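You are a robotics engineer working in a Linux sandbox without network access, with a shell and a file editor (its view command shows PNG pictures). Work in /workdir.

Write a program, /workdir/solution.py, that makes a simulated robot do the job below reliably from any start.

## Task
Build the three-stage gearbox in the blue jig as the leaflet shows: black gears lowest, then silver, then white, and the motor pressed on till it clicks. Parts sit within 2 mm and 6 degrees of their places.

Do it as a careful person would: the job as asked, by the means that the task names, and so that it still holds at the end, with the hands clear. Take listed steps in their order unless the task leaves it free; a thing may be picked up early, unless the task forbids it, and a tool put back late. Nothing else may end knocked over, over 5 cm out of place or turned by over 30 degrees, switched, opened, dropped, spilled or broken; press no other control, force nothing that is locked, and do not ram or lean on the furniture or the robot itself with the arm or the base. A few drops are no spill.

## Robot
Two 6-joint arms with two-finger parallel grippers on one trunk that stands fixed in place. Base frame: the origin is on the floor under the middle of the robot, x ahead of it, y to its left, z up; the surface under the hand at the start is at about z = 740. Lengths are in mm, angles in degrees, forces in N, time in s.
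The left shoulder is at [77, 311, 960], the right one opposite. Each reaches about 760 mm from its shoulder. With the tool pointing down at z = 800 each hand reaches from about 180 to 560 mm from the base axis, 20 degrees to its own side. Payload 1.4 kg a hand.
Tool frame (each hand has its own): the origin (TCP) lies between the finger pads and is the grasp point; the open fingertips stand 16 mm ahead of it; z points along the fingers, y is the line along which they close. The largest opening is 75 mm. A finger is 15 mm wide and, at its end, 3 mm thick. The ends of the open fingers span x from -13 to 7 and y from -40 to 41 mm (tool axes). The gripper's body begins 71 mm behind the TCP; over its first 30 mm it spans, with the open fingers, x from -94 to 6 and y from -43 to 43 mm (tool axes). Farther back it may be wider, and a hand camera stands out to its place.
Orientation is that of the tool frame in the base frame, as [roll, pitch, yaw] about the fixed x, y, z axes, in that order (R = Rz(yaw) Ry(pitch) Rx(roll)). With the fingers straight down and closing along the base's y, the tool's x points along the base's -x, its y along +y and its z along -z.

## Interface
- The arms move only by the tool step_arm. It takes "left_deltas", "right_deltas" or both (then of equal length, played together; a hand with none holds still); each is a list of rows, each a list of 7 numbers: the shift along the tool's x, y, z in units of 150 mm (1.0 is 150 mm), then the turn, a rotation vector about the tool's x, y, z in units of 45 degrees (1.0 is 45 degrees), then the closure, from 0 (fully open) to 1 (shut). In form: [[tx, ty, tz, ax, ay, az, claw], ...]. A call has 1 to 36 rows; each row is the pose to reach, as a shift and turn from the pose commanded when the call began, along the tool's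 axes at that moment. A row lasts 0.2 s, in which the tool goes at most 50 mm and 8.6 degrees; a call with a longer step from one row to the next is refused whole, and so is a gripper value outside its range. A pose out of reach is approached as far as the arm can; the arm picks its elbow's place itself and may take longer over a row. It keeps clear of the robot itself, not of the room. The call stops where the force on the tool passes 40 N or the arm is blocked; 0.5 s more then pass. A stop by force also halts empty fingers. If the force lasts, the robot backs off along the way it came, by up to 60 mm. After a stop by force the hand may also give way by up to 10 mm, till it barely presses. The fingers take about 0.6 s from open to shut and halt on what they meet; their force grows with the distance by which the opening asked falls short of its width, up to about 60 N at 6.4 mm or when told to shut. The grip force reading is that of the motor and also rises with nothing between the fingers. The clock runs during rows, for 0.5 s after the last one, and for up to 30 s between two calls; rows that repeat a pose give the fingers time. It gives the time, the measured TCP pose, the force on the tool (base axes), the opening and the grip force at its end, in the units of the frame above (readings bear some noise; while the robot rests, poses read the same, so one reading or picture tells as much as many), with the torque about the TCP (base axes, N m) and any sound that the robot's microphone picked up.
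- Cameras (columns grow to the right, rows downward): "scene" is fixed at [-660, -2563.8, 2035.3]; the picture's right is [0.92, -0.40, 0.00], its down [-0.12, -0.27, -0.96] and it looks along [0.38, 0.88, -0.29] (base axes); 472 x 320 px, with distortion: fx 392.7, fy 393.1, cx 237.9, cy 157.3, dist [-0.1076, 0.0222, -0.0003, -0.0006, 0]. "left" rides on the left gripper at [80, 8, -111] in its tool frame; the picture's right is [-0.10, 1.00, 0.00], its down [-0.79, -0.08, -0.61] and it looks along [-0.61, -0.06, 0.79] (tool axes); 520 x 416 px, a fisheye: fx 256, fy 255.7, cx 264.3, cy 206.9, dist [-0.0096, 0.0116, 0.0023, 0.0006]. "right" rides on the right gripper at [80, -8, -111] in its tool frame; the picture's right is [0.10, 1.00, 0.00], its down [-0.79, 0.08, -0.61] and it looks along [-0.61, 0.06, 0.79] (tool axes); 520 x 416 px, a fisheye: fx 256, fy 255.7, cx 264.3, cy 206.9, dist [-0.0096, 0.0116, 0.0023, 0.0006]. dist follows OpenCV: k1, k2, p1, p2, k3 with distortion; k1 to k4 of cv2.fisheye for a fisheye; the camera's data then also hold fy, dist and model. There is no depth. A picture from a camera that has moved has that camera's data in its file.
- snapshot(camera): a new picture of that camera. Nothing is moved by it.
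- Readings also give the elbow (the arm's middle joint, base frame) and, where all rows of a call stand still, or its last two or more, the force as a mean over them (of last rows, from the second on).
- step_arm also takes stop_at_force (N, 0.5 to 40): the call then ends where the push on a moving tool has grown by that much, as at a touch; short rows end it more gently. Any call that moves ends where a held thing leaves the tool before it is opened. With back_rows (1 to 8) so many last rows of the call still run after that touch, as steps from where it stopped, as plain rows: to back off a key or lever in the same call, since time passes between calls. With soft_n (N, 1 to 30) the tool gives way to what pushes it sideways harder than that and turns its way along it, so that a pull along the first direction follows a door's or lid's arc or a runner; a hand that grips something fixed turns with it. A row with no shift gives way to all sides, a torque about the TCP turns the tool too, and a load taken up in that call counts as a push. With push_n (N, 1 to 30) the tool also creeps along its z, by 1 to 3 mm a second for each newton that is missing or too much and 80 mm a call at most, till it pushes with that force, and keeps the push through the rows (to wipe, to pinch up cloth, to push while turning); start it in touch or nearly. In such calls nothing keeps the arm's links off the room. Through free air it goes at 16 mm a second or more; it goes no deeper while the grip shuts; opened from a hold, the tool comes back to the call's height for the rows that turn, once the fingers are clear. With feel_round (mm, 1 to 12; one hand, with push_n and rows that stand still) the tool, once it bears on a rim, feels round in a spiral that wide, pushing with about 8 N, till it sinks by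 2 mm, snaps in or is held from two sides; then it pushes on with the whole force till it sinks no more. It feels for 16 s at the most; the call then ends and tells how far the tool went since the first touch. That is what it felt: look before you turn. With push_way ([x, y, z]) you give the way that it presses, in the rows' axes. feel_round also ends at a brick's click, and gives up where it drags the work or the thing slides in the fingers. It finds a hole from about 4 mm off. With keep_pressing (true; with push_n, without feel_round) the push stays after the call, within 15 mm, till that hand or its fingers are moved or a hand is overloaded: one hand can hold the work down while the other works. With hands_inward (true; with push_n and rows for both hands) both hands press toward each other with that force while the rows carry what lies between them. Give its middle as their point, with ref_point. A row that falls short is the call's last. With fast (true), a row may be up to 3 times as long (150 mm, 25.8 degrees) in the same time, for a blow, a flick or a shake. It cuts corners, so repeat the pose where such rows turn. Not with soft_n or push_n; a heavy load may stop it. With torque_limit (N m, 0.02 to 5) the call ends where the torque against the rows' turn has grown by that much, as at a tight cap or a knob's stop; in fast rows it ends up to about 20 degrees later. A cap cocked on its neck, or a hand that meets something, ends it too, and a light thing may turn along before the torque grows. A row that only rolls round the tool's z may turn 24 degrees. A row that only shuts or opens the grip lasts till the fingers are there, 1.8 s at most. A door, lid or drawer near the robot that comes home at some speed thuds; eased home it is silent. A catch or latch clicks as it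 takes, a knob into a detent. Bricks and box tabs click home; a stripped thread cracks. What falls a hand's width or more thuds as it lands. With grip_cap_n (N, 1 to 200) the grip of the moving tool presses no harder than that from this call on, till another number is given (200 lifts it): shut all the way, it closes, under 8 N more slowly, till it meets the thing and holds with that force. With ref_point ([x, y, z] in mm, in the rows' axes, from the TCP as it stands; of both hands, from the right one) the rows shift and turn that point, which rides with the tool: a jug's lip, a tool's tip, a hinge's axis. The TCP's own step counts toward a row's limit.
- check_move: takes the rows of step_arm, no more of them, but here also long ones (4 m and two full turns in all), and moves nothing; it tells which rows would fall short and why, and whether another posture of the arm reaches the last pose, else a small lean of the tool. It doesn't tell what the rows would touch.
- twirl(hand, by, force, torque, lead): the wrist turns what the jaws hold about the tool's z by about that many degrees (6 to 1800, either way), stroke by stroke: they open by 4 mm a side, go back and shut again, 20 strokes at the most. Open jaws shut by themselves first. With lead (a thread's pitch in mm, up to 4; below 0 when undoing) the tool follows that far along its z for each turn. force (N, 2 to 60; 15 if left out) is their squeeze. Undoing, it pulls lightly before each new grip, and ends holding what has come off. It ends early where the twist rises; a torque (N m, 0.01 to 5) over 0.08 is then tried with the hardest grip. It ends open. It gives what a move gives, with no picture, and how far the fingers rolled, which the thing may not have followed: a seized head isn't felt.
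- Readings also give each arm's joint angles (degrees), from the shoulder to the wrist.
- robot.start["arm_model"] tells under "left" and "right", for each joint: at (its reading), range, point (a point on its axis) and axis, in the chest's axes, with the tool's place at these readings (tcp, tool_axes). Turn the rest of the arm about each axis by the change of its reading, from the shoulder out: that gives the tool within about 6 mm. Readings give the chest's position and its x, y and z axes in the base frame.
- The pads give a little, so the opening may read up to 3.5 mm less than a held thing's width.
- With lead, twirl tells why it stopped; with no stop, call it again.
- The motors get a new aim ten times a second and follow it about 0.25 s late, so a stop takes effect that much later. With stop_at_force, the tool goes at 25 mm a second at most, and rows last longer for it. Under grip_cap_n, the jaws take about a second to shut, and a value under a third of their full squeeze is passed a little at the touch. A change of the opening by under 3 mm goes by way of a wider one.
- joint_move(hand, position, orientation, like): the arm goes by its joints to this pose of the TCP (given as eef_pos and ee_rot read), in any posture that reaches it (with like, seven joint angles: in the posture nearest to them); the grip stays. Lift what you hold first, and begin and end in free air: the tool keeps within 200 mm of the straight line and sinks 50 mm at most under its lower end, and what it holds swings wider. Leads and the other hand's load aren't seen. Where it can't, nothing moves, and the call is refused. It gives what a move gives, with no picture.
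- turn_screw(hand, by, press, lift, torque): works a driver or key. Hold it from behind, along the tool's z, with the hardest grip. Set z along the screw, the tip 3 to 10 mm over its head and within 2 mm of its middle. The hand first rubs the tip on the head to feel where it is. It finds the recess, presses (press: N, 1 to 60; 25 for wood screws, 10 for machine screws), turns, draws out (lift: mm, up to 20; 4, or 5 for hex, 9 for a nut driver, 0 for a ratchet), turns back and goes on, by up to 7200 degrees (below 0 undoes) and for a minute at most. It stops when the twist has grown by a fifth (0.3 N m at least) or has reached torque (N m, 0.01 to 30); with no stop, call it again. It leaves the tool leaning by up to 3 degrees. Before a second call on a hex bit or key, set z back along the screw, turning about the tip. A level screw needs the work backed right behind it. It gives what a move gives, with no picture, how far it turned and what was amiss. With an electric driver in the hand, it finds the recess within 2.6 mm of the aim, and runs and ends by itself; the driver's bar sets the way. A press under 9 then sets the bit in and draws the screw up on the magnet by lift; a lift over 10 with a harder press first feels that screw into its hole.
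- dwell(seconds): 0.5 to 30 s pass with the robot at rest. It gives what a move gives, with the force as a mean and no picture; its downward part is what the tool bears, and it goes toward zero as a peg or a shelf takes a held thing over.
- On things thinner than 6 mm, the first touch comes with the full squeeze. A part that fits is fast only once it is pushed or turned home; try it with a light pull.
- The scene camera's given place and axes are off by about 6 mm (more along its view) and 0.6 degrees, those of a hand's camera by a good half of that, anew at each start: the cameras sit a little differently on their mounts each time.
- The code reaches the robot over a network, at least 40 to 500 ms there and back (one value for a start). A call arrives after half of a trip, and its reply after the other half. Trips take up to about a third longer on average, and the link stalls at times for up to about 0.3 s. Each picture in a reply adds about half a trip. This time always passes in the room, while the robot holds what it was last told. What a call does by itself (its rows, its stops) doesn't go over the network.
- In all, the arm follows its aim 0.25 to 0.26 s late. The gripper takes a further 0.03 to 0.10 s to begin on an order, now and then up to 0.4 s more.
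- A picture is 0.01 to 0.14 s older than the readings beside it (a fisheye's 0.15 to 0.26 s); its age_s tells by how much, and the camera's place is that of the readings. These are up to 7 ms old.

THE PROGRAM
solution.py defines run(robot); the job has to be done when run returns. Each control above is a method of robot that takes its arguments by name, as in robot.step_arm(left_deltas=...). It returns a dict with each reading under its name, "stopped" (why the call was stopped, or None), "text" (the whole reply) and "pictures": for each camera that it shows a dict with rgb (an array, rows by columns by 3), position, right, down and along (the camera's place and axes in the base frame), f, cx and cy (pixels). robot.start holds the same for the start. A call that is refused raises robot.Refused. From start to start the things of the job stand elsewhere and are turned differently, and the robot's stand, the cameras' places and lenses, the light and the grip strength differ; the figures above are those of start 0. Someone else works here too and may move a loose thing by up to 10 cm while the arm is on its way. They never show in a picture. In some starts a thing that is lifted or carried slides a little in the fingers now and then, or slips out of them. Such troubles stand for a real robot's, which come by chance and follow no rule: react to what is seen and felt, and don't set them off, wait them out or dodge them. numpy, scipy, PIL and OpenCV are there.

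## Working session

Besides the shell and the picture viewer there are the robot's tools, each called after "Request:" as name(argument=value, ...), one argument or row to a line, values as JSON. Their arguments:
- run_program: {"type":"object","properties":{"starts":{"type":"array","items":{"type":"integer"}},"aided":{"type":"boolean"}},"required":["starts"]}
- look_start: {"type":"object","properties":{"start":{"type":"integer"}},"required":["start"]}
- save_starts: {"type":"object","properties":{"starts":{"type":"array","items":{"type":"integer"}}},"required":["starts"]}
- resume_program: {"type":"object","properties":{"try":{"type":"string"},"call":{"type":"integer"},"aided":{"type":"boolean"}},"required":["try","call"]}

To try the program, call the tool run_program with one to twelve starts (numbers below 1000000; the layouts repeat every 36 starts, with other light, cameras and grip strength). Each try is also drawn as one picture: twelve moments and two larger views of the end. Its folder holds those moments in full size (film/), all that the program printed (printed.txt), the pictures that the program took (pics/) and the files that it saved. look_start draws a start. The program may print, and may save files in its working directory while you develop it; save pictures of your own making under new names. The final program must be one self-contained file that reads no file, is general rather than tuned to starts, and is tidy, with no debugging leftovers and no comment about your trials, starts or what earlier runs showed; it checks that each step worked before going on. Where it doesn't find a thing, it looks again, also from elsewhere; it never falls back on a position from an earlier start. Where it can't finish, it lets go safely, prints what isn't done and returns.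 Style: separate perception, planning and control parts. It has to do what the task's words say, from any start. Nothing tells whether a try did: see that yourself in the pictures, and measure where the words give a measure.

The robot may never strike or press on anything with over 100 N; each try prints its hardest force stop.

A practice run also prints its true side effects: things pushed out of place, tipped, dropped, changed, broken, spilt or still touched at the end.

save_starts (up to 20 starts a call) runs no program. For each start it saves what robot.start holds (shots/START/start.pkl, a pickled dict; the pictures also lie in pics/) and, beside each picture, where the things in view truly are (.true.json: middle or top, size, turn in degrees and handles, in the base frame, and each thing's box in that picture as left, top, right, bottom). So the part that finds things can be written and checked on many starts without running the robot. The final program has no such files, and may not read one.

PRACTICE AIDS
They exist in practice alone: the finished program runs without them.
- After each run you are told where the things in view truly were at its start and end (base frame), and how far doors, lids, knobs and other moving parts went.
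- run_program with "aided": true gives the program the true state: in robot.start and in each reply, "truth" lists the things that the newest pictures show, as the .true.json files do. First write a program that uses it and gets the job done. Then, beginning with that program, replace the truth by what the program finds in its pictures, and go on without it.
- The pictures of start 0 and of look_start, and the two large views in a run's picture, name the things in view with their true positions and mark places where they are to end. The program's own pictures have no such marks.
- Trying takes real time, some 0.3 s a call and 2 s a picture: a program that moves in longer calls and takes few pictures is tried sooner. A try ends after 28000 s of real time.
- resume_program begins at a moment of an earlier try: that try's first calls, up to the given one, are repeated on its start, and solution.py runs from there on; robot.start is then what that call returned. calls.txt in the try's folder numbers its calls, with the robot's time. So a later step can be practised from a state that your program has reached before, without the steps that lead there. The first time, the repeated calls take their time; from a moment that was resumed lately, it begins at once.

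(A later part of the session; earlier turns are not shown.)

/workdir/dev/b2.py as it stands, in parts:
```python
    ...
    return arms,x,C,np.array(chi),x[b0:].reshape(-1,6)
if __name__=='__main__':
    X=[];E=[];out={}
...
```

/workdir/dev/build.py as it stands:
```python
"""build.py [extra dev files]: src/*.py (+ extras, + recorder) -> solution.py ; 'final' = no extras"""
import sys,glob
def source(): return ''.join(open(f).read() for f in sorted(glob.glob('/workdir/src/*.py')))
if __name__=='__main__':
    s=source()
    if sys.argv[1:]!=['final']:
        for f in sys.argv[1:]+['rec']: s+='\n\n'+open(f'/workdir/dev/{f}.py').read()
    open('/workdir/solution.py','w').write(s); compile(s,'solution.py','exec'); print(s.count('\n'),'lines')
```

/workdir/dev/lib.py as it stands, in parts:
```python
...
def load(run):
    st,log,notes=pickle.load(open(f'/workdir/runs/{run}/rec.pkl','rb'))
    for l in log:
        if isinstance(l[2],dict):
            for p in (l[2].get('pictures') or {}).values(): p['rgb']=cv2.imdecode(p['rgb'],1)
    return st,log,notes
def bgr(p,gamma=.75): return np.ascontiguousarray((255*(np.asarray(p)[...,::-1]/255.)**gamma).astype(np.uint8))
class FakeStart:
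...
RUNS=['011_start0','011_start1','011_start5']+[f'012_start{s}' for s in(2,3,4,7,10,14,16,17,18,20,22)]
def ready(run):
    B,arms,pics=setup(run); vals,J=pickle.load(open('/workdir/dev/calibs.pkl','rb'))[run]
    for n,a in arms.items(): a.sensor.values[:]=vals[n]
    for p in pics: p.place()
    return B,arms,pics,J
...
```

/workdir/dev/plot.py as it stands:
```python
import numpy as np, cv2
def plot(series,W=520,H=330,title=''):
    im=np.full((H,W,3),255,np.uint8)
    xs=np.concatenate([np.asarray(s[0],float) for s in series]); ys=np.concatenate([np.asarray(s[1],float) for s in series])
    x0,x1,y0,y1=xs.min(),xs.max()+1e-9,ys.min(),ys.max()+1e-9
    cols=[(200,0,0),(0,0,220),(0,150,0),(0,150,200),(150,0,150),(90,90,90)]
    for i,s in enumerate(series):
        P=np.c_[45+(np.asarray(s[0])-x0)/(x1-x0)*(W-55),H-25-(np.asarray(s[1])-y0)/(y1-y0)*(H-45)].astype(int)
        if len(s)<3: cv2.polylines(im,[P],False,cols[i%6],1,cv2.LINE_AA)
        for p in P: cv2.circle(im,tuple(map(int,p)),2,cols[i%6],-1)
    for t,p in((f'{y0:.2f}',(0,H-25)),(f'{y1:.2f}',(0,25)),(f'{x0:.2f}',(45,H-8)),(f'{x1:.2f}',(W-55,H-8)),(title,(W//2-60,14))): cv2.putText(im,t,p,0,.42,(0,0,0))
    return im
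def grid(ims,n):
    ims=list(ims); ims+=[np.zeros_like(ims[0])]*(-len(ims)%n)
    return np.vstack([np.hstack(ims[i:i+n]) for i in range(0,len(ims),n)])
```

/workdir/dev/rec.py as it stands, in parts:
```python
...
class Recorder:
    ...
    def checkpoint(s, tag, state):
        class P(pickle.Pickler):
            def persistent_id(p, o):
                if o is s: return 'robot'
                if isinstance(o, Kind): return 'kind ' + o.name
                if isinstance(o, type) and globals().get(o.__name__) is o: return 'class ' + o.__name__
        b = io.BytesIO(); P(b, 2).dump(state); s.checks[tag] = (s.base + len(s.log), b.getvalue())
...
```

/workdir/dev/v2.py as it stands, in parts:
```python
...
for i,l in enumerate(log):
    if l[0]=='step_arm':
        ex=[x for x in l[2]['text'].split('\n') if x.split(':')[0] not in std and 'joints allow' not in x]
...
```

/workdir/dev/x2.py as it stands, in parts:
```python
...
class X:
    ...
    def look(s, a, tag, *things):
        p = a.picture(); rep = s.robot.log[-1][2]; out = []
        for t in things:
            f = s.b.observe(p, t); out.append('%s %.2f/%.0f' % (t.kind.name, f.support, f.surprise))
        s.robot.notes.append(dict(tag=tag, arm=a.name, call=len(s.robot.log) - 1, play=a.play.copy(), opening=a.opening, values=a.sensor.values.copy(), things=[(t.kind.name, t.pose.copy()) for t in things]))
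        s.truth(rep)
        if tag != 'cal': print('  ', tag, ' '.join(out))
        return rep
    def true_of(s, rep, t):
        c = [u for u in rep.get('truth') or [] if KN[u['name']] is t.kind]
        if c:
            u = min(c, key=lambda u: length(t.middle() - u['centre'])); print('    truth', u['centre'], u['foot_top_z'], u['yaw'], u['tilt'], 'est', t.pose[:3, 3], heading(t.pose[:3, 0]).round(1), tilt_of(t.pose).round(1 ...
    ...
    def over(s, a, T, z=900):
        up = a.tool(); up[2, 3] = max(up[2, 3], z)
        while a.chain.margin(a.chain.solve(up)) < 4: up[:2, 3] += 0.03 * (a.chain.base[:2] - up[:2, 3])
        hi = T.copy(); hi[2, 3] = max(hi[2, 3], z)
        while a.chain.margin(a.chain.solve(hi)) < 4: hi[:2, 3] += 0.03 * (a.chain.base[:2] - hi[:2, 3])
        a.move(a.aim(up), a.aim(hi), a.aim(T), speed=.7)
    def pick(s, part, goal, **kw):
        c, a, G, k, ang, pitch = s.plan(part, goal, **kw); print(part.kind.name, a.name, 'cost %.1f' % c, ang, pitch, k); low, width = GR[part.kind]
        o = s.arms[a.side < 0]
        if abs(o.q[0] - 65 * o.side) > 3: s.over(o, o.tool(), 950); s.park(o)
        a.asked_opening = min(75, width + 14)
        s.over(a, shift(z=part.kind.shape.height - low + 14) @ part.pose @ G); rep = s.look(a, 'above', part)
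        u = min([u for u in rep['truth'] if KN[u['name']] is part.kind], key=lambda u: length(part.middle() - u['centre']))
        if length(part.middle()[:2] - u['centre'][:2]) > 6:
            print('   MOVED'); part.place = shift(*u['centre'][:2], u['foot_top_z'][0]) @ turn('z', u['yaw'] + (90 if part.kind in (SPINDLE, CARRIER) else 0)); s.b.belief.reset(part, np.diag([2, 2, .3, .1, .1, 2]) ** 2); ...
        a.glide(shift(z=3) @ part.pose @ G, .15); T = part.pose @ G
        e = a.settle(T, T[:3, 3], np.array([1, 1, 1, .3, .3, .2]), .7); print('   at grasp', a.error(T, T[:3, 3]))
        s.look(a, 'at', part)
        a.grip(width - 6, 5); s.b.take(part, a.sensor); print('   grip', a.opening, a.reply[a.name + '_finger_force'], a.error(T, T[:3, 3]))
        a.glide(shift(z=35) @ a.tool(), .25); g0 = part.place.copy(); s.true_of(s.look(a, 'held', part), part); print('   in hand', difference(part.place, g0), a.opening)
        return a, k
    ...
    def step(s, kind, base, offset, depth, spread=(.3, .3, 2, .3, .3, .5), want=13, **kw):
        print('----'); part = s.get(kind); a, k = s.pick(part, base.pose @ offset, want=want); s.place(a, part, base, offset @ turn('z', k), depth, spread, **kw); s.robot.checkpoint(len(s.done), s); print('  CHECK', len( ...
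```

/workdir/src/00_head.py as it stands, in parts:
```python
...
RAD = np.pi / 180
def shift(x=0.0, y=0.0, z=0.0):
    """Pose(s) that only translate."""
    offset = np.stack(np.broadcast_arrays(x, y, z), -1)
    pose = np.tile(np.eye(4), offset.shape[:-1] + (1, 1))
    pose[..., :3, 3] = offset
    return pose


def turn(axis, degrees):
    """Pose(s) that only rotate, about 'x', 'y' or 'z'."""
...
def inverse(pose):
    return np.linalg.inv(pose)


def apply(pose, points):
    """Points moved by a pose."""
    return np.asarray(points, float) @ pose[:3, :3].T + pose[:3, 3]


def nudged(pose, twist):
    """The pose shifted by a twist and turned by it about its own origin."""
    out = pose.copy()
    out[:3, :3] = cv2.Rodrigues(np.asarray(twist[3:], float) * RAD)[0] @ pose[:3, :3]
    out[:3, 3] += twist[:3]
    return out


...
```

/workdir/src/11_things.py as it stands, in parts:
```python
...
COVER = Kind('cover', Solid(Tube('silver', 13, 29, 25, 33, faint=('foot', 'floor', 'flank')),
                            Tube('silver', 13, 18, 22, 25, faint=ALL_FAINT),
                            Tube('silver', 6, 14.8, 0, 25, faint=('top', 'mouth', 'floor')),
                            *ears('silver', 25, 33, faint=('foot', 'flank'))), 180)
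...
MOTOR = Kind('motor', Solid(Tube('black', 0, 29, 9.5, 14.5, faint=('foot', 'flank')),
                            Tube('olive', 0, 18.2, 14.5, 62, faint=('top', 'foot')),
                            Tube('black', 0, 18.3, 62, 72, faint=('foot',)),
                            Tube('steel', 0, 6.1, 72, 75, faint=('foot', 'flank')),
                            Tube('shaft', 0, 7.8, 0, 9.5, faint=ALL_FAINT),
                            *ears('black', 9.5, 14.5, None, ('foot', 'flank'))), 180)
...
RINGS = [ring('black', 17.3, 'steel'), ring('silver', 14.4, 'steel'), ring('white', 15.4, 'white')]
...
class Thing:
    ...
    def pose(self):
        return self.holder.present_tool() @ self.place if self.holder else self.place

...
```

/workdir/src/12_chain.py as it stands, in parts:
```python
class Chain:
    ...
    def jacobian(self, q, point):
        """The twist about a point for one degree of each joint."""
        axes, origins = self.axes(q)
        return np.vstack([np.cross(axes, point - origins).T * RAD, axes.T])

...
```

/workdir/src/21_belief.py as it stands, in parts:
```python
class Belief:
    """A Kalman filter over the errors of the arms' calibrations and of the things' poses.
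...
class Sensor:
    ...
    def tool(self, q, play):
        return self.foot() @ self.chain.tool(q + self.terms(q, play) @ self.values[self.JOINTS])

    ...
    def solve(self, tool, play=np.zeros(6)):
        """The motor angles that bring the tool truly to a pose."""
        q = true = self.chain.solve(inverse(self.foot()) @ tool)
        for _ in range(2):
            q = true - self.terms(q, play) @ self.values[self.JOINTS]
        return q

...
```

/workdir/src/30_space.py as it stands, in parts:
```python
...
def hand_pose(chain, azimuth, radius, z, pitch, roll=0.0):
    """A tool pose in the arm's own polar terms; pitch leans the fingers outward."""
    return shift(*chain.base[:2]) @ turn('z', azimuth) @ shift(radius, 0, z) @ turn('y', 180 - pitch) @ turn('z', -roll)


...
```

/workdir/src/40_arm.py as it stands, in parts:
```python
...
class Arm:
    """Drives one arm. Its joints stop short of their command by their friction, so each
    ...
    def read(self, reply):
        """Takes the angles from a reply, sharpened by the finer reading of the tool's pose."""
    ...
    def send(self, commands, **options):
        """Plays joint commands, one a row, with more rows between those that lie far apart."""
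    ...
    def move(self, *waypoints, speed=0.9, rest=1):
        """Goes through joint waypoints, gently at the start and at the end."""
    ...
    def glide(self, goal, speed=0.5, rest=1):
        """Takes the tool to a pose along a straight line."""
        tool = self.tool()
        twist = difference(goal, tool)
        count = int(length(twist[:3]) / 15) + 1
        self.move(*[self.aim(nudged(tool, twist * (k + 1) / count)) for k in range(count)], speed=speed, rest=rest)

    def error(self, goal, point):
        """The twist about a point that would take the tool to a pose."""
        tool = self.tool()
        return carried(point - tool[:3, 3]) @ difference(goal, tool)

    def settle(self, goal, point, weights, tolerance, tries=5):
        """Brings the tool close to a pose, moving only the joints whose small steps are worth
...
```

```bash
cd /workdir; cat > dev/y.py <<'E'
def run(robot):
    s = X(robot, (526, 1)); robot.checkpoint(0, s)
    cover = s.step(COVER, s.jig, shift(z=22), 33)
    for k, z in zip(RINGS, (56, 74, 89)): r = s.step(k, s.jig, shift(z=z), 5.5, spread=(.3, .3, .5, .3, .3, .5), press=1)
    part = s.get(MOTOR); off = shift(z=95); a, k = s.pick(part, s.jig.pose @ off); off = off @ turn('z', k)
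    goal = lambda up: shift(0, 0, up) @ s.jig.pose @ off @ inverse(part.place); pt = lambda: part.pose[:3, 3]
    s.over(a, goal(24), 940); s.look(a, 'over', s.jig, r, part); W = np.array([1, 1, .25, .3, .3, .5])
    a.glide(goal(14), .12); a.settle(goal(13), pt(), W, .45); s.look(a, 'hover', s.jig, r, part); a.settle(goal(13), pt(), W, .35); a.settle(goal(9), pt(), W, .35); print('   e', a.error(goal(9), pt()))
    for up in (4, 0):
        a.glide(goal(up), .04); print('   down', a.error(goal(0), pt()), np.array(a.reply[a.name + '_force']), a.command - a.q, a.reply['stopped'], a.reply.get('sound'))
    s.true_of(s.look(a, 'down'), part)
    robot.checkpoint('m', (s, a, part, off)); print('CHECK m', robot.checks['m'][0])
    for n in (10, 20, 30):
        a.send([a.command] * 8, push_n=n, push_way=[float(v) for v in -a.tool()[2, :3]])
        print('   press', n, a.error(goal(0), pt()), np.array(a.reply[a.name + '_force']), a.command - a.q, a.reply['text'].split('head pan')[1][:400])
        s.true_of(s.look(a, 'down'), part)
E
python3 dev/build.py x2 y
```

```text
1092 lines
```

Request:
run_program(
  starts=[3],
  aided=true,
)

```text
start 3: the program ran to its end; ended at 318 s after 183 calls; force stops 0; side effects: gb motor is still touched; picture: runs/021_start3/film.png
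truly, at the start (base frame, mm): gear cover middle [511.0, 215.0, 765.0], turned -72.0 degrees; ball bearing middle [538.0, -448.0, 744.0], turned -117.0 degrees; output spindle middle [539.0, 109.0, 770.0], turned 105.0 degrees; black planet gear middle [477.0, -90.0, 745.0], turned 11.0 degrees; black planet gear middle [518.0, -185.0, 749.0], turned -43.0 degrees; black planet gear middle [618.0, -9.0, 745.0], turned -67.0 degrees; black ring gear middle [400.0, 19.0, 752.0], turned -135.0 degrees; planet carrier middle [554.0, 351.0, 758.0], turned -137.0 degrees; silver planet gear middle [673.0, -421.0, 745.0], turned -73.0 degrees; silver planet gear middle [464.0, -253.0, 745.0], turned -166.0 degrees; silver planet gear middle [630.0, -91.0, 745.0], turned 142.0 degrees; silver ring gear middle [418.0, -477.0, 750.0], turned -107.0 degrees; planet carrier middle [373.0, 333.0, 752.0], turned 40.0 degrees; white planet gear middle [406.0, -195.0, 745.0], turned -12.0 degrees; white planet gear middle [667.0, -371.0, 745.0], turned -162.0 degrees; white planet gear middle [552.0, -401.0, 745.0], turned 47.0 degrees
truly, at the end (base frame, mm): gear cover middle [525.0, 0.0, 782.0], turned -90.0 degrees; ball bearing middle [538.0, -448.0, 744.0], turned -117.0 degrees; output spindle middle [539.0, 109.0, 770.0], turned 105.0 degrees; black planet gear middle [477.0, -90.0, 745.0], turned 11.0 degrees; black planet gear middle [518.0, -185.0, 749.0], turned -43.0 degrees; black ring gear middle [526.0, 0.0, 808.0], turned -90.0 degrees; silver planet gear middle [673.0, -421.0, 745.0], turned -73.0 degrees; silver planet gear middle [464.0, -253.0, 745.0], turned -166.0 degrees; silver ring gear middle [527.0, -1.0, 824.0], turned -90.0 degrees; white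 planet gear middle [406.0, -195.0, 745.0], turned -12.0 degrees; white planet gear middle [667.0, -371.0, 745.0], turned -162.0 degrees; white planet gear middle [552.0, -401.0, 745.0], turned 47.0 degrees; white ring gear middle [527.0, -1.0, 840.0], turned -90.0 degrees; geared motor middle [520.0, 3.0, 874.0], turned 90.0 degrees; gear tray middle [579.0, -227.0, 746.0], turned -84.0 degrees; leaflet middle [834.0, 67.0, 873.0], turned -92.0 degrees
 0.75/6
    truth [526.0, 0.0, 824.0] [814.0, 834.0] -90.0 0 est [525.64   0.84 814.26] -90.1 0.2
  CHECK 3 125
----
white ring right cost 4.0 120 27 180
   above white ring 0.82/1
   at grasp [-0.47 -0.42  0.98 -0.31  0.45 -0.26]
   at white ring 0.84/6
   grip 57.2 39.9 [-0.55 -0.71  0.06 -0.3   0.51 -0.36]
   held white ring 0.77/2
    truth [374.0, -269.0, 787.0] [777.0, 797.0] -111.0 0 est [ 374.04 -270.66  777.03] -111.0 0.3
   in hand [ 0.19  0.15 -0.29 -0.17  0.39 -0.24] 57.2
   over jig 0.79/2 cover 0.78/8 black ring 0.67/5 silver ring 0.67/5 white ring 0.73/10
   hover jig 0.82/9 cover 0.98/3 black ring 0.73/2 silver ring 0.57/8 white ring 0.77/1
   e [-0.22 -0.87 -1.46  0.02  0.38 -0.63]
   e [-0.   -0.12  0.08  0.16  0.21 -0.22]
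   down [-0.99 -1.32 -6.06 -0.21  0.32  0.19] [1.7 1.2 3.4] [-0.27  1.09  1.19 -1.25 -0.74  0.34] None None
   down [-1.15 -0.56 -4.46 -0.21  0.21 -0.19] [1.7 1.4 5.4] [-0.21  1.18  1.54 -1.8  -0.44 -0.37] None None
   down 
    truth [527.0, 1.0, 844.0] [833.0, 854.0] -90.0 0 est [526.89   1.81 833.47] -89.7 0.3
   left jig 0.81/2 cover 0.96/3 black ring 0.68/8 silver ring 0.67/10 white ring 0.70/10
    truth [526.0, -1.0, 840.0] [829.0, 850.0] -90.0 0 est [525.92   0.55 829.13] -90.2 0.2
  CHECK 4 149
motor left cost 6.1 250 27 0
   above motor 0.67/9
   at grasp [ 0.42  0.07 -0.12 -0.14  0.18  1.  ]
   at motor 0.64/3
   grip 37.3 51.5 [-0.11 -0.67 -1.27 -0.13  0.38  1.05]
   held motor 0.72/3
    truth [350.0, 167.0, 808.0] [769.0, 846.0] 44.0 1 est [350.5  168.82 769.45] 44.0 1.4
   in hand [-0.25 -0.18  0.16  0.29  0.43  1.08] 37.3
   over jig 0.60/16 white ring 0.64/57 motor 0.38/32
   hover jig 0.95/5 white ring 0.73/10 motor 0.79/9
   e [ 7.1  -4.51  4.87 -1.33 -1.57  0.45]
   down [ 7.21 -4.02 -3.14 -0.9  -1.44  0.03] [ 9.2 -7.1  1. ] [ 0.24 -1.89  1.08 -3.82 -0.75 -0.47] None None
   down [ 6.65 -3.44 -2.65 -0.52 -1.01 -0.15] [10.1 -6.8  3.9] [ 0.29 -1.29  0.58 -3.48 -0.77 -0.26] None None
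   down 
CHECK m 182
Traceback (most recent call last):
  File "solution.py", line 1089, in run
    try: _run(r)
         ~~~~^^^
  File "solution.py", line 1051, in run
    print('   press', n, a.error(goal(0), pt()), np.array(a.reply[a.name + '_force']), a.command - a.q, a.reply['text'].split('head pan')[1][:400])
                                                                                                        ~~~~~~~~~~~~~~~~~~~~~~~~~~~~~~~~~^^^
IndexError: list index out of range

calls 183 pics 44 real 500 cpu 8
```

```bash
cd /workdir/dev; cat > t2.py <<'E'
from lib import *
N=[load(f'020_start{s}')[2] for s in (0,3)]
for mode in range(6):
    for grp in (3,4,6):
        out=[]
        for notes in N:
            E=np.array([n[3] for n in notes if n[0]=='nudge' and n[1]==mode and n[2].sum()==grp]); out.append(E)
        m=np.mean([E.mean(0) for E in out],0); sd=np.sqrt(np.mean([E.var(0,ddof=1) for E in out],0))
        print(mode,grp,'mean',m,'sd',sd)
for k in (2,4,7):
  for d in (6,12):
    D=[n for notes in N for n in notes if n[0]=='down' and n[2]==k and n[1]==d]
    if D: print(k,d,len(D),'mean',np.mean([n[3] for n in D],0),'sd',np.std([n[3] for n in D],0),np.mean([n[4] for n in D],0),np.std([n[4] for n in D],0),np.mean([n[5] for n in D],0))
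E
python3 t2.py
```

```text
0 3 mean [-0.03  0.   -0.01  0.23 -0.13 -0.11] sd [0.05 0.03 0.08 0.23 0.07 0.1 ]
0 4 mean [0.02 0.06 0.11 0.05 0.   0.03] sd [0.09 0.24 0.21 0.21 0.13 0.13]
0 6 mean [ 0.06  0.31  0.08 -0.1  -0.08 -0.07] sd [0.21 0.23 0.25 0.24 0.07 0.21]
1 3 mean [-0.   -0.   -0.02  0.17 -0.05 -0.05] sd [0.05 0.03 0.04 0.11 0.14 0.12]
1 4 mean [ 0.01  0.12  0.   -0.03 -0.1  -0.07] sd [0.05 0.16 0.05 0.18 0.09 0.12]
1 6 mean [ 0.02  0.12  0.18 -0.14 -0.04 -0.02] sd [0.11 0.14 0.27 0.19 0.1  0.09]
2 3 mean [-0.01  0.01  0.    0.18 -0.22 -0.14] sd [0.05 0.04 0.04 0.14 0.14 0.09]
2 4 mean [ 0.03  0.39  0.    0.21 -0.17 -0.19] sd [0.08 0.31 0.03 0.21 0.11 0.19]
2 6 mean [ 0.03  0.27  0.12  0.28 -0.09 -0.09] sd [0.22 0.2  0.27 0.09 0.16 0.2 ]
3 3 mean [ 0.   -0.01  0.01  0.03 -0.1  -0.15] sd [0.07 0.03 0.05 0.21 0.12 0.11]
3 4 mean [-0.02  0.    0.04 -0.1  -0.1  -0.22] sd [0.04 0.15 0.11 0.23 0.12 0.15]
3 6 mean [-0.05  0.03  0.1   0.19 -0.13 -0.12] sd [0.12 0.12 0.17 0.14 0.11 0.13]
4 3 mean [-0.02 -0.   -0.01  0.06 -0.2  -0.18] sd [0.07 0.03 0.03 0.24 0.15 0.1 ]
4 4 mean [-0.    0.05  0.01 -0.13 -0.18 -0.16] sd [0.03 0.25 0.05 0.13 0.08 0.15]
4 6 mean [-0.06  0.05  0.14 -0.06 -0.05 -0.04] sd [0.08 0.13 0.2  0.18 0.08 0.11]
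5 3 mean [-0.01  0.01  0.02  0.13 -0.13 -0.16] sd [0.06 0.03 0.06 0.19 0.1  0.14]
5 4 mean [-0.01  0.04  0.03  0.03 -0.16 -0.13] sd [0.05 0.12 0.06 0.22 0.1  0.13]
5 6 mean [-0.04  0.13  0.02 -0.02 -0.18 -0.13] sd [0.07 0.16 0.15 0.1  0.15 0.11]
2 6 8 mean [-0.12  0.28 -0.31] sd [0.99 0.41 0.96] [ 0.01  0.05  0.   -0.   -0.09 -0.07] [0.06 0.16 0.07 0.22 0.02 0.03] [ 0.    0.84  0.   -0.35  0.    0.  ]
2 12 8 mean [-1.66  0.59 -0.94] sd [1.42 0.35 1.59] [ 0.05  0.06  0.12  0.17 -0.07 -0.02] [0.04 0.2  0.04 0.22 0.04 0.04] [ 0.    1.64  0.   -0.66  0.    0.  ]
4 6 10 mean [ 0.03  0.3  -0.74] sd [0.57 0.28 0.97] [ 0.02  0.1   0.01 -0.07 -0.05 -0.03] [0.04 0.14 0.04 0.13 0.04 0.04] [ 0.    0.85  0.   -0.35  0.    0.  ]
4 12 4 mean [-0.16  0.22 -0.18] sd [1.16 0.3  1.75] [ 0.    0.02  0.03 -0.05 -0.08 -0.05] [0.04 0.23 0.07 0.17 0.05 0.03] [ 0.    1.68  0.   -0.69  0.    0.  ]
7 6 10 mean [ 0.07  0.47 -0.23] sd [1.03 0.38 1.  ] [ 0.03  0.02  0.02 -0.06 -0.1  -0.03] [0.05 0.13 0.09 0.18 0.05 0.04] [ 0.    0.87  0.   -0.35  0.    0.  ]
7 12 8 mean [-0.03  0.57 -0.35] sd [1.13 0.48 1.43] [ 0.05  0.04  0.04 -0.12 -0.07 -0.02] [0.07 0.15 0.07 0.19 0.05 0.03] [ 0.    1.77  0.   -0.72  0.    0.  ]
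```

```bash
cd /workdir/dev; cat > t3.py <<'E'
from lib import *
# reconstruct joint commands of every call
def history(run,start=None):
    st,log,notes=load(run); B=Belief(); arms={n:Arm(FakeStart(st),n,B) for n in('right','left')}; out={n:[] for n in arms}
    for name,kw,rep,dt in log:
        if name!='step_arm' or not isinstance(rep,dict): continue
        for n,a in arms.items():
            if n+'_deltas' in kw:
                d=np.array(kw[n+'_deltas']); T=a.chain.tool(a.command)
                C=np.array([a.chain.solve(T@nudged(np.eye(4),r[:6]*np.repeat([150,45],3))) for r in d]); q0=a.q; c0=a.command
                a.command=C[-1]; a.read(rep)
                out[n].append(dict(q0=q0,c0=c0,C=C,q=a.q,grip=rep[n+'_finger_force'],w=a.opening,bad='out of reach' in rep['text'] or rep['stopped'],f=rep[n+'_force']))
    return arms,out
if __name__=='__main__':
  for run in ['021_start3']+RUNS[:9]:
    arms,H=history(run)
    for n,a in arms.items():
        rows=[]
        for h in H[n]:
            if h['bad']: break
            if h['grip']>5: continue
            C=np.vstack([h['c0'],h['C']]); last=C[-1]-C[max(0,len(C)-5)]; tr=h['q']-h['q0']
            lever=-a.chain.jacobian(h['q'],apply(a.chain.tool(h['q']),(-44,0,-130)))[2]/RAD/100
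            rows.append((np.where((abs(last)>1.0)&(abs(tr)>2),np.sign(last),0),C[-1]-h['q'],lever))
        D,L,V=map(np.array,zip(*rows)); res=[]
        for j in range(6):
            m=D[:,j]!=0
            if m.sum()<4: res.append('-'); continue
            A=np.c_[np.ones(m.sum()),D[m,j]]; x=np.linalg.lstsq(A,L[m,j],rcond=None)[0]; res.append('%5.2f %4.2f (%.2f)'%(*x,np.std(L[m,j]-A@x)))
        print(run,n[0],' | '.join(res))
E
python3 t3.py
```

```text
021_start3 r -0.01 0.40 (0.05) | -0.44 1.38 (0.21) |  0.23 0.80 (0.45) | -0.23 0.79 (0.25) | - | -0.02 0.66 (0.07)
021_start3 l -0.01 0.37 (0.06) | -0.17 1.39 (0.21) | -0.17 0.88 (0.24) | -0.08 0.66 (0.23) | - |  0.02 0.62 (0.07)
011_start0 r -0.02 0.27 (0.14) | -0.15 1.19 (0.38) | -0.08 0.56 (0.57) | -0.05 0.63 (0.27) | - | -0.06 0.71 (0.09)
011_start0 l  0.11 0.38 (0.15) | -0.11 1.21 (0.41) | -0.15 0.62 (0.49) |  0.10 0.40 (0.40) | - |  0.09 0.75 (0.11)
011_start1 r -0.03 0.27 (0.15) | -0.07 1.33 (0.11) | -0.18 0.99 (0.21) |  0.06 0.73 (0.22) | - |  0.11 0.80 (0.13)
011_start1 l  0.06 0.38 (0.13) | -0.17 1.23 (0.26) | -0.04 0.61 (0.35) | -0.19 0.57 (0.15) | - |  0.01 0.76 (0.17)
011_start5 r -0.07 0.26 (0.08) | -0.16 1.36 (0.24) | -0.12 0.85 (0.23) | -0.06 0.71 (0.22) | - |  0.01 0.71 (0.09)
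011_start5 l  0.06 0.23 (0.11) |  0.06 1.33 (0.28) | -0.44 0.94 (0.21) |  0.19 0.42 (0.19) | - | -0.01 0.84 (0.05)
012_start2 r -0.00 0.22 (0.12) | -0.11 1.43 (0.24) | -0.33 0.85 (0.34) | -0.02 0.60 (0.25) | - |  0.02 0.66 (0.13)
012_start2 l  0.02 0.43 (0.13) | -0.13 1.37 (0.44) | -0.06 0.80 (0.67) | -0.07 0.79 (0.37) | - | -0.02 0.67 (0.15)
012_start3 r -0.02 0.33 (0.14) | -0.11 1.39 (0.41) | -0.20 0.95 (0.65) |  0.02 0.53 (0.37) | - | -0.02 0.69 (0.05)
012_start3 l  0.08 0.18 (0.15) | -0.04 1.45 (0.43) | -0.22 1.01 (0.63) |  0.09 0.69 (0.43) | - | -0.02 0.60 (0.06)
012_start4 r -0.02 0.40 (0.10) | -0.12 1.39 (0.23) | -0.20 0.88 (0.25) |  0.07 0.48 (0.23) | - |  0.07 0.64 (0.07)
012_start4 l  0.08 0.36 (0.06) | -0.14 1.44 (0.17) | -0.14 0.92 (0.33) | -0.03 0.78 (0.28) | - | -0.06 0.83 (0.16)
012_start7 r -0.04 0.16 (0.11) | -0.04 1.38 (0.39) | -0.15 1.10 (0.59) | -0.14 0.65 (0.47) | - |  0.05 0.79 (0.11)
012_start7 l  0.06 0.23 (0.08) | -0.10 1.31 (0.35) | -0.15 0.85 (0.95) |  0.19 0.72 (0.40) | - | -0.02 0.75 (0.07)
012_start10 r -0.05 0.24 (0.17) | -0.21 1.26 (0.42) |  0.05 0.71 (0.73) |  0.01 0.51 (0.32) | - |  0.05 0.59 (0.18)
012_start10 l  0.03 0.33 (0.10) | -0.16 1.30 (0.17) | -0.11 0.75 (0.34) |  0.08 0.52 (0.36) | - | -0.11 0.75 (0.05)
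012_start14 r -0.14 0.31 (0.16) | -0.13 1.30 (0.22) | -0.12 0.96 (0.36) | -0.04 0.68 (0.27) | - | -0.03 0.61 (0.16)
012_start14 l  0.07 0.26 (0.16) | -0.10 1.03 (0.17) |  0.00 0.47 (0.43) | -0.19 0.69 (0.27) | - |  0.05 0.70 (0.08)
```

```bash
cd /workdir
cd dev; cat > t4.py <<'E'
from lib import *
B,arms,pics,J=ready(sys.argv[1]); S=[p for p in pics if p.tag=='survey']
idx=[int(i) for i in sys.argv[2].split(',')]
cv2.imwrite('/workdir/view/a.png',grid([np.ascontiguousarray(bgr(S[i].rgb)[::-1,::-1]) for i in idx],3))
E
python3 t4.py 012_start17 1,2,5,8,9,12
```

```text
(no output)
```

View /workdir/view/a.png

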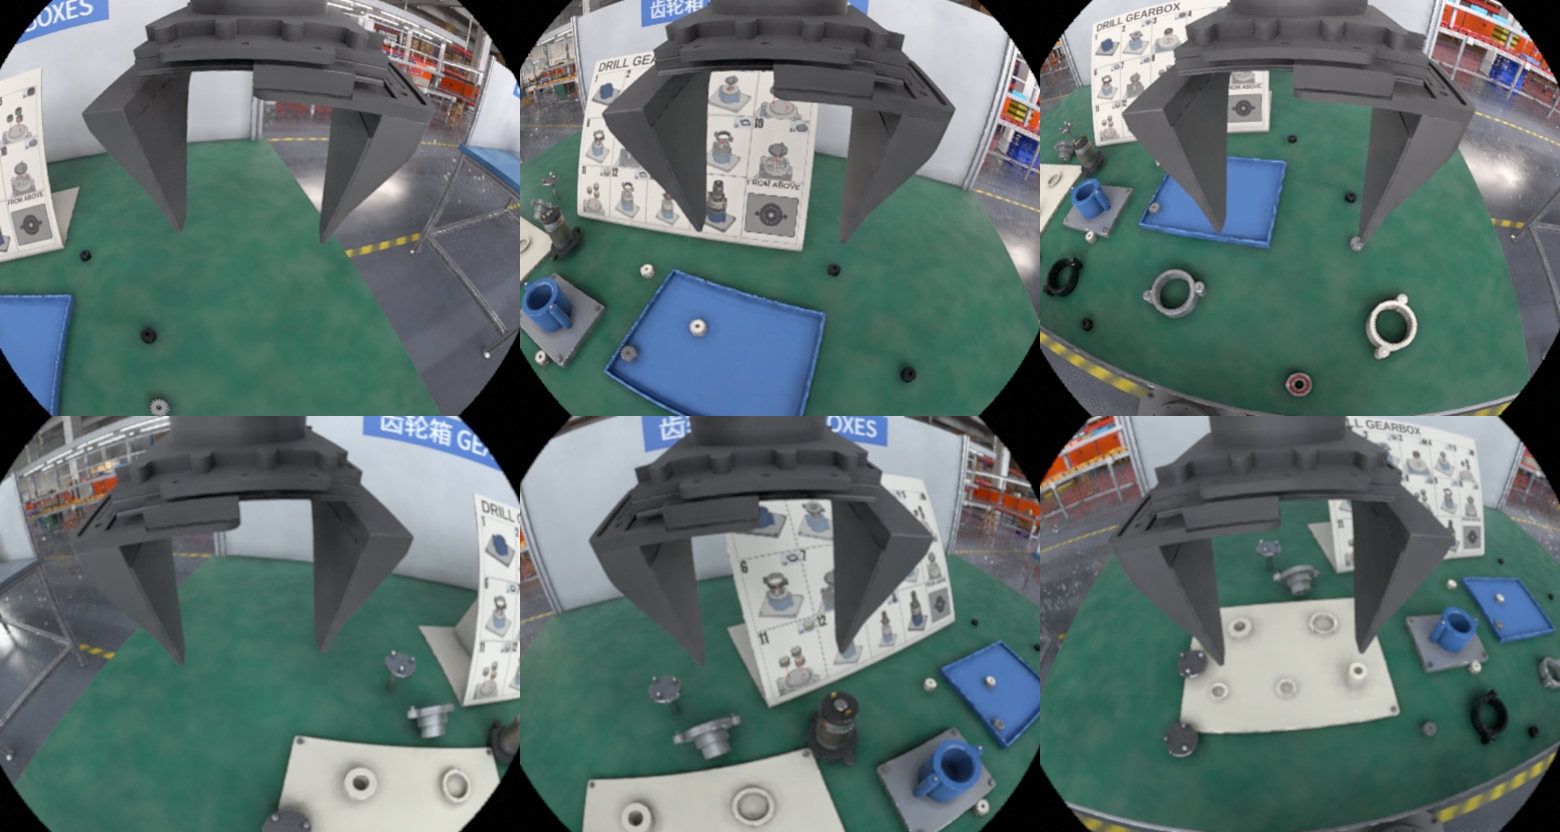

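```bash
cd /workdir/dev; cat > t5.py <<'E'
from t3 import *
# mass of the held parts from the lags
K=np.array([80,76,76,11,10,10.]); F=np.array([.35,1.33,.88,.65,.55,.65]); B0=np.array([0,-.13,-.12,0,0,0])
arms,H=history('021_start3')
for n,a in arms.items():
    for h in H[n]:
        if h['grip']<5: continue
        C=np.vstack([h['c0'],h['C']]); last=C[-1]-C[max(0,len(C)-5)]; tr=h['q']-h['q0']; d=np.where((abs(last)>1.0)&(abs(tr)>1.5),np.sign(last),0)
        sag=a.chain.jacobian(h['q'],a.chain.tool(h['q'])[:3,3])[2]*9.81/1000/RAD/K/RAD
        r=(C[-1]-h['q']-B0-F*d); 
        if d[1:4].any(): print(n[0],round(h['w']),d.astype(int),sag.round(1),np.where(d[1:4]!=0,r[1:4]/sag[1:4],np.nan).round(3))
E
python3 t5.py
```

```text
r 58 [ 0 -1  0  1  0  0] [ 0.  -3.3 -2.1 -3.4  0.6  0.1] [0.23  nan 0.16]
r 58 [ 0  1  1 -1  0  0] [ 0.  -4.  -2.3 -2.8 -0.7 -0. ] [ 0.24 -0.43  0.35]
r 58 [ 0  0  1 -1  0  0] [ 0.  -4.  -2.3 -2.9 -0.8 -0. ] [  nan -0.16  0.16]
r 57 [ 0 -1  0  1  0  0] [-0.  -2.7 -1.9 -3.3 -0.8 -0.2] [ 0.05   nan -0.13]
r 57 [ 0  0  1 -1  0  0] [ 0.  -3.9 -2.4 -4.1  0.4 -0. ] [  nan -0.12  0.23]
r 57 [ 0  0  1 -1  0  0] [ 0.  -4.  -2.4 -4.2  0.4 -0. ] [  nan -0.13  0.24]
r 57 [ 0 -1 -1  1  0  0] [ 0.  -2.2 -1.9 -4.4  0.1 -0.1] [-0.15 -0.06  0.04]
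r 57 [ 1  1  1 -1  0  0] [ 0.  -4.  -2.5 -4.5  0.3 -0. ] [0.01 0.04 0.03]
l 57 [ 0 -1 -1  1  0  0] [-0.  -3.2 -2.  -1.9  0.4 -0.1] [ 0.26 -0.18  0.3 ]
l 57 [ 0  1 -1 -1  0  0] [-0.  -3.9 -2.2 -2.   0.4 -0.1] [ 0.15 -0.55  0.59]
l 57 [ 0  0  1 -1  0  0] [-0.  -3.9 -2.2 -2.3  0.3 -0.1] [  nan -0.24  0.46]
l 37 [ 0 -1 -1  1  0  0] [-0.  -2.2 -1.8 -2.2  1.8 -0.1] [0.19 0.27 0.22]
l 37 [ 0 -1  1 -1 -1 -1] [-0.  -3.9 -2.3 -3.  -0.1 -0.1] [0.33 0.08 0.46]
l 37 [ 0  0  1 -1  0  0] [-0.  -3.9 -2.3 -3.1 -0.1 -0.1] [ nan 0.12 0.55]
```

```bash
cd /workdir/dev; cat plot.py; cat > t6.py <<'E'
from t3 import *
B0=np.array([0,-.13,-.12,0,0,0]); P=[[] for _ in range(6)]
for run in ['021_start3','013_start14','019_start14','010_start0','009_start0']:
    try: arms,H=history(run)
    except Exception as e: print(run,e); continue
    for n,a in arms.items():
        for h in H[n]:
            if h['bad']: break
            if len(h['C'])>4 or (h['grip']>5 and h['w']<50): continue
            L=h['C'][-1]-h['q0']-B0; dq=h['q']-h['q0']
            for j in range(6):
                if abs(h['C'][-1,j]-h['c0'][j])>.02 and abs(L[j])<3: P[j].append((abs(L[j]),dq[j]*np.sign(L[j]),h['grip']>5))
for j in range(6):
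    p=np.array(sorted(P[j])); print('J',j+1,len(p),' '.join('%.2f:%.2f%s'%(a,b,'*'*int(c)) for a,b,c in p[::max(1,len(p)//40)]))
E
python3 t6.py
```

```text
import numpy as np, cv2
def plot(series,W=520,H=330,title=''):
    im=np.full((H,W,3),255,np.uint8)
    xs=np.concatenate([np.asarray(s[0],float) for s in series]); ys=np.concatenate([np.asarray(s[1],float) for s in series])
    x0,x1,y0,y1=xs.min(),xs.max()+1e-9,ys.min(),ys.max()+1e-9
    cols=[(200,0,0),(0,0,220),(0,150,0),(0,150,200),(150,0,150),(90,90,90)]
    for i,s in enumerate(series):
        P=np.c_[45+(np.asarray(s[0])-x0)/(x1-x0)*(W-55),H-25-(np.asarray(s[1])-y0)/(y1-y0)*(H-45)].astype(int)
        if len(s)<3: cv2.polylines(im,[P],False,cols[i%6],1,cv2.LINE_AA)
        for p in P: cv2.circle(im,tuple(map(int,p)),2,cols[i%6],-1)
    for t,p in((f'{y0:.2f}',(0,H-25)),(f'{y1:.2f}',(0,25)),(f'{x0:.2f}',(45,H-8)),(f'{x1:.2f}',(W-55,H-8)),(title,(W//2-60,14))): cv2.putText(im,t,p,0,.42,(0,0,0))
    return im
def grid(ims,n):
    ims=list(ims); ims+=[np.zeros_like(ims[0])]*(-len(ims)%n)
    return np.vstack([np.hstack(ims[i:i+n]) for i in range(0,len(ims),n)])
019_start14 'right'
010_start0 [Errno 2] No such file or directory: '/workdir/runs/010_start0/rec.pkl'
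009_start0 [Errno 2] No such file or directory: '/workdir/runs/009_start0/rec.pkl'
J 1 1 1.88:1.59
J 2 24 1.43:-0.01* 1.45:0.28 1.56:0.82 1.66:0.15 1.67:0.01* 1.67:0.29 1.67:0.01* 1.69:0.24* 1.73:0.00* 1.78:0.01* 1.80:0.00* 1.81:0.04* 1.83:0.72 1.89:0.13* 1.96:0.55 1.97:0.01* 1.98:0.04* 1.99:0.06* 1.99:0.03* 2.01:0.00* 2.04:0.02* 2.11:0.09* 2.11:0.02* 2.15:0.62*
J 3 0 
J 4 32 0.64:0.20* 0.90:0.21* 0.90:0.22* 0.99:0.21 0.99:0.05 0.99:0.39 1.04:0.10 1.04:0.24 1.06:-0.12 1.11:0.35* 1.11:0.27 1.13:0.19* 1.14:0.07* 1.18:0.19 1.18:0.73* 1.19:0.71* 1.20:0.42* 1.24:0.08* 1.31:0.77 1.33:0.52 1.38:0.10* 1.69:0.99 1.69:0.05* 1.70:-0.00* 1.71:0.02* 1.72:0.13* 1.73:0.22* 1.75:0.08* 1.80:0.21* 1.82:0.17* 1.92:0.11* 1.98:1.11
J 5 15 0.65:-0.01* 0.81:0.10* 0.91:0.00* 0.93:0.42* 0.94:0.21* 0.97:0.30* 0.98:0.29* 1.00:0.29 1.02:0.23 1.09:0.42 1.11:0.57* 1.11:0.41 1.16:0.60 1.21:0.19* 1.36:0.69
J 6 35 0.68:-0.01* 0.75:0.12* 0.75:0.04* 0.76:0.51 0.79:0.00 0.80:0.30 0.82:0.29* 0.82:0.01* 0.87:0.00* 0.88:0.09* 0.97:0.31* 0.98:0.50* 0.98:0.60* 1.00:0.12 1.00:0.43 1.00:0.17* 1.02:0.49* 1.14:0.27 1.15:0.69* 1.16:0.53* 1.17:0.60 1.20:0.73 1.21:0.59* 1.27:0.51* 1.29:0.60 1.37:0.60* 1.48:0.81 1.52:0.50* 1.59:0.89 1.69:1.02 1.80:1.11 1.86:1.24 1.98:1.41 2.15:1.44 2.35:1.68
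```

```bash
cd /workdir; cat > dev/y.py <<'E'
def run(robot):
    B = Belief(); o = Arm(robot, 'left', B); o.move(o.chain.solve(hand_pose(o.chain, 65, 330, 980, 0)))
    a = Arm(robot, 'right', B); rng = np.random.default_rng(int(abs(robot.start['right_eef_pos'][0]) * 10))
    F = np.array([.35, 1.33, .88, .65, .55, .6]); B0 = np.array([0, -.13, -.12, 0, 0, 0])
    for mode in [0, 1, 2, 0, 1, 2, 3]:
        a.move(a.chain.solve(hand_pose(a.chain, rng.uniform(10, 35), rng.uniform(420, 520), 870, rng.uniform(10, 25), rng.uniform(-60, 60)))); q0 = a.q.copy()
        a.send([a.q + B0] * 2)
        for n in range(22):
            m = np.array([1, 0, 0, 1, 1, 1.]) if n < 15 else np.array([0, 1, 0, 0, 0, 0.]) if n < 19 else np.array([0, 0, 1, 0, 0, 0.])
            if mode == 3: m = np.array([0, 1, 0, 0, 0, 0.])
            d = np.where(abs(a.q - q0) > 1, -np.sign(a.q - q0), rng.choice([-1, 1], 6)); q = a.q.copy(); c = q + B0
            L = m * d * (F * 1.1 + rng.uniform(0, [1.6, 1.0, .9, .9][mode], 6))
            if mode == 3: L = m * d * (F + rng.uniform(.8, 1.4))
            a.send([[c + L, c], [c + L, c + L, c], [c + L, c + L], [c + d * m * F, c + .5 * (L + d * m * F), c + L, c + L]][mode])
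            robot.notes.append((mode, L, a.q - q, q))
            if mode >= 2: a.send([a.q + B0])
E
python3 dev/build.py y
```

```text
996 lines
```

Request:
run_program(
  starts=[0,3,4],
)

```text
start 0: the program ran to its end; ended at 248 s after 235 calls; force stops 0; side effects: none; picture: runs/022_start0/film.png
truly, at the start (base frame, mm): gear cover middle [681.0, 350.0, 759.0], turned 10.0 degrees; ball bearing middle [493.0, -419.0, 744.0], turned 112.0 degrees; output spindle middle [394.0, 206.0, 776.0], turned 76.0 degrees; black planet gear middle [488.0, 138.0, 751.0], turned 33.0 degrees; black planet gear middle [643.0, -184.0, 745.0], turned -140.0 degrees; black planet gear middle [518.0, -230.0, 749.0], turned -10.0 degrees; black ring gear middle [332.0, -68.0, 752.0], turned 169.0 degrees; planet carrier middle [469.0, 322.0, 758.0], turned 57.0 degrees; silver planet gear middle [627.0, -2.0, 745.0], turned 75.0 degrees; silver planet gear middle [314.0, -152.0, 745.0], turned -64.0 degrees; silver planet gear middle [394.0, -184.0, 745.0], turned 106.0 degrees; silver ring gear middle [349.0, -376.0, 750.0], turned -75.0 degrees; planet carrier middle [569.0, 277.0, 758.0], turned -47.0 degrees; white planet gear middle [460.0, 93.0, 745.0], turned -136.0 degrees; white planet gear middle [519.0, -353.0, 745.0], turned -23.0 degrees; white planet gear middle [342.0, -220.0, 745.0], turned 42.0 degrees
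truly, at the end (base frame, mm): gear cover middle [681.0, 350.0, 759.0], turned 10.0 degrees; ball bearing middle [493.0, -419.0, 744.0], turned 112.0 degrees; output spindle middle [394.0, 206.0, 776.0], turned 76.0 degrees; black planet gear middle [488.0, 138.0, 751.0], turned 33.0 degrees; black planet gear middle [643.0, -184.0, 745.0], turned -140.0 degrees; black planet gear middle [518.0, -230.0, 749.0], turned -10.0 degrees; black ring gear middle [332.0, -68.0, 752.0], turned 169.0 degrees; planet carrier middle [469.0, 322.0, 758.0], turned 57.0 degrees; silver planet gear middle [627.0, -2.0, 745.0], turned 75.0 degrees; silver planet gear middle [314.0, -152.0, 745.0], turned -64.0 degrees; silver planet gear middle [394.0, -184.0, 745.0], turned 106.0 degrees; silver ring gear middle [349.0, -376.0, 750.0], turned -75.0 degrees; white planet gear middle [460.0, 93.0, 745.0], turned -136.0 degrees; white planet gear middle [519.0, -353.0, 745.0], turned -23.0 degrees; white planet gear middle [342.0, -220.0, 745.0], turned 42.0 degrees; white ring gear middle [502.0, -502.0, 750.0], turned 171.0 degrees
calls 235 pics 0 real 267 cpu 1

start 3: the program ran to its end; ended at 266 s after 235 calls; force stops 0; side effects: none; picture: runs/022_start3/film.png
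truly, at the start (base frame, mm): gear cover middle [511.0, 215.0, 765.0], turned -72.0 degrees; ball bearing middle [538.0, -448.0, 744.0], turned -117.0 degrees; output spindle middle [539.0, 109.0, 770.0], turned 105.0 degrees; black planet gear middle [477.0, -90.0, 745.0], turned 11.0 degrees; black planet gear middle [518.0, -185.0, 749.0], turned -43.0 degrees; black planet gear middle [618.0, -9.0, 745.0], turned -67.0 degrees; black ring gear middle [400.0, 19.0, 752.0], turned -135.0 degrees; planet carrier middle [554.0, 351.0, 758.0], turned -137.0 degrees; silver planet gear middle [673.0, -421.0, 745.0], turned -73.0 degrees; silver planet gear middle [464.0, -253.0, 745.0], turned -166.0 degrees; silver planet gear middle [630.0, -91.0, 745.0], turned 142.0 degrees; silver ring gear middle [418.0, -477.0, 750.0], turned -107.0 degrees; planet carrier middle [373.0, 333.0, 752.0], turned 40.0 degrees; white planet gear middle [406.0, -195.0, 745.0], turned -12.0 degrees; white planet gear middle [667.0, -371.0, 745.0], turned -162.0 degrees; white planet gear middle [552.0, -401.0, 745.0], turned 47.0 degrees
truly, at the end (base frame, mm): gear cover middle [511.0, 215.0, 765.0], turned -72.0 degrees; ball bearing middle [538.0, -448.0, 744.0], turned -117.0 degrees; output spindle middle [539.0, 109.0, 770.0], turned 105.0 degrees; black planet gear middle [477.0, -90.0, 745.0], turned 11.0 degrees; black planet gear middle [518.0, -185.0, 749.0], turned -43.0 degrees; black planet gear middle [618.0, -9.0, 745.0], turned -67.0 degrees; black ring gear middle [400.0, 19.0, 752.0], turned -135.0 degrees; planet carrier middle [554.0, 351.0, 758.0], turned -137.0 degrees; silver planet gear middle [673.0, -421.0, 745.0], turned -73.0 degrees; silver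 planet gear middle [464.0, -253.0, 745.0], turned -166.0 degrees; silver planet gear middle [630.0, -91.0, 745.0], turned 142.0 degrees; silver ring gear middle [418.0, -477.0, 750.0], turned -107.0 degrees; planet carrier middle [373.0, 333.0, 752.0], turned 40.0 degrees; white planet gear middle [406.0, -195.0, 745.0], turned -12.0 degrees; white planet gear middle [667.0, -371.0, 745.0], turned -162.0 degrees; white planet gear middle [552.0, -401.0, 745.0], turned 47.0 degrees
calls 235 pics 0 real 283 cpu 1

start 4: the program ran to its end; ended at 265 s after 235 calls; force stops 0; side effects: none; picture: runs/022_start4/film.png
truly, at the start (base frame, mm): gear cover middle [270.0, 187.0, 759.0], turned 53.0 degrees; ball bearing middle [691.0, -268.0, 744.0], turned -140.0 degrees; output spindle middle [533.0, 30.0, 770.0], turned -135.0 degrees; black planet gear middle [552.0, 250.0, 745.0], turned 40.0 degrees; black planet gear middle [483.0, 142.0, 745.0], turned 112.0 degrees; black planet gear middle [522.0, -85.0, 749.0], turned -1.0 degrees; black ring gear middle [254.0, 35.0, 752.0], turned -118.0 degrees; planet carrier middle [401.0, 363.0, 758.0], turned -173.0 degrees; silver planet gear middle [330.0, -74.0, 745.0], turned 129.0 degrees; silver planet gear middle [254.0, -300.0, 745.0], turned 118.0 degrees; silver planet gear middle [510.0, -127.0, 749.0], turned -144.0 degrees; silver ring gear middle [348.0, -344.0, 750.0], turned 157.0 degrees; planet carrier middle [508.0, 342.0, 758.0], turned 11.0 degrees; white planet gear middle [631.0, -321.0, 745.0], turned -1.0 degrees; white planet gear middle [323.0, -214.0, 745.0], turned -180.0 degrees; white planet gear middle [349.0, -28.0, 745.0], turned 35.0 degrees
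truly, at the end (base frame, mm): gear cover middle [270.0, 187.0, 759.0], turned 53.0 degrees; ball bearing middle [691.0, -268.0, 744.0], turned -140.0 degrees; output spindle middle [533.0, 30.0, 770.0], turned -135.0 degrees; black planet gear middle [552.0, 250.0, 745.0], turned 40.0 degrees; black planet gear middle [483.0, 142.0, 745.0], turned 112.0 degrees; black planet gear middle [522.0, -85.0, 749.0], turned -1.0 degrees; black ring gear middle [254.0, 35.0, 752.0], turned -118.0 degrees; planet carrier middle [401.0, 363.0, 758.0], turned -173.0 degrees; silver planet gear middle [330.0, -74.0, 745.0], turned 129.0 degrees; silver planet gear middle [254.0, -300.0, 745.0], turned 118.0 degrees; silver planet gear middle [510.0, -127.0, 749.0], turned -144.0 degrees; silver ring gear middle [348.0, -344.0, 750.0], turned 157.0 degrees; planet carrier middle [508.0, 342.0, 758.0], turned 11.0 degrees; white planet gear middle [631.0, -321.0, 745.0], turned -1.0 degrees; white planet gear middle [323.0, -214.0, 745.0], turned -180.0 degrees; white planet gear middle [349.0, -28.0, 745.0], turned 35.0 degrees
calls 235 pics 0 real 274 cpu 1
```

```bash
cd /workdir/dev; cat > t7.py <<'E'
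from lib import *
N=[load(f'022_start{s}')[2] for s in (0,3,4)]; ims=[]
for j in (0,1,2,3,4,5):
    for mode in range(3):
        ser=[]
        for notes in N:
            p=np.array([(abs(n[1][j]),n[2][j]*np.sign(n[1][j])) for n in notes if n[0]==mode and n[1][j]]); ser.append((p[:,0],p[:,1],1))
        ims.append(plot(ser,400,200,f'J{j+1} mode {mode}'))
cv2.imwrite('/workdir/view/a.png',grid(ims,3))
for notes in N:
    D=np.array([n[2]*np.sign(n[1][1]) for n in notes if n[0]==3]); print(D.mean(0),D.std(0), np.std([n[2][1]-n[1][1]+1.33*np.sign(n[1][1]) for n in notes if n[0]==3]))
E
python3 t7.py
```

```text
[-0.02  1.05 -0.04  0.06 -0.04  0.  ] [0.05 0.25 0.04 0.04 0.04 0.01] 0.21261971349179742
[-0.    1.11  0.1  -0.11 -0.04  0.  ] [0.05 0.27 0.02 0.02 0.06 0.02] 0.1452256421760432
[ 0.01  1.08  0.07 -0.06  0.    0.  ] [0.03 0.22 0.04 0.04 0.01 0.01] 0.19985416094624442
```

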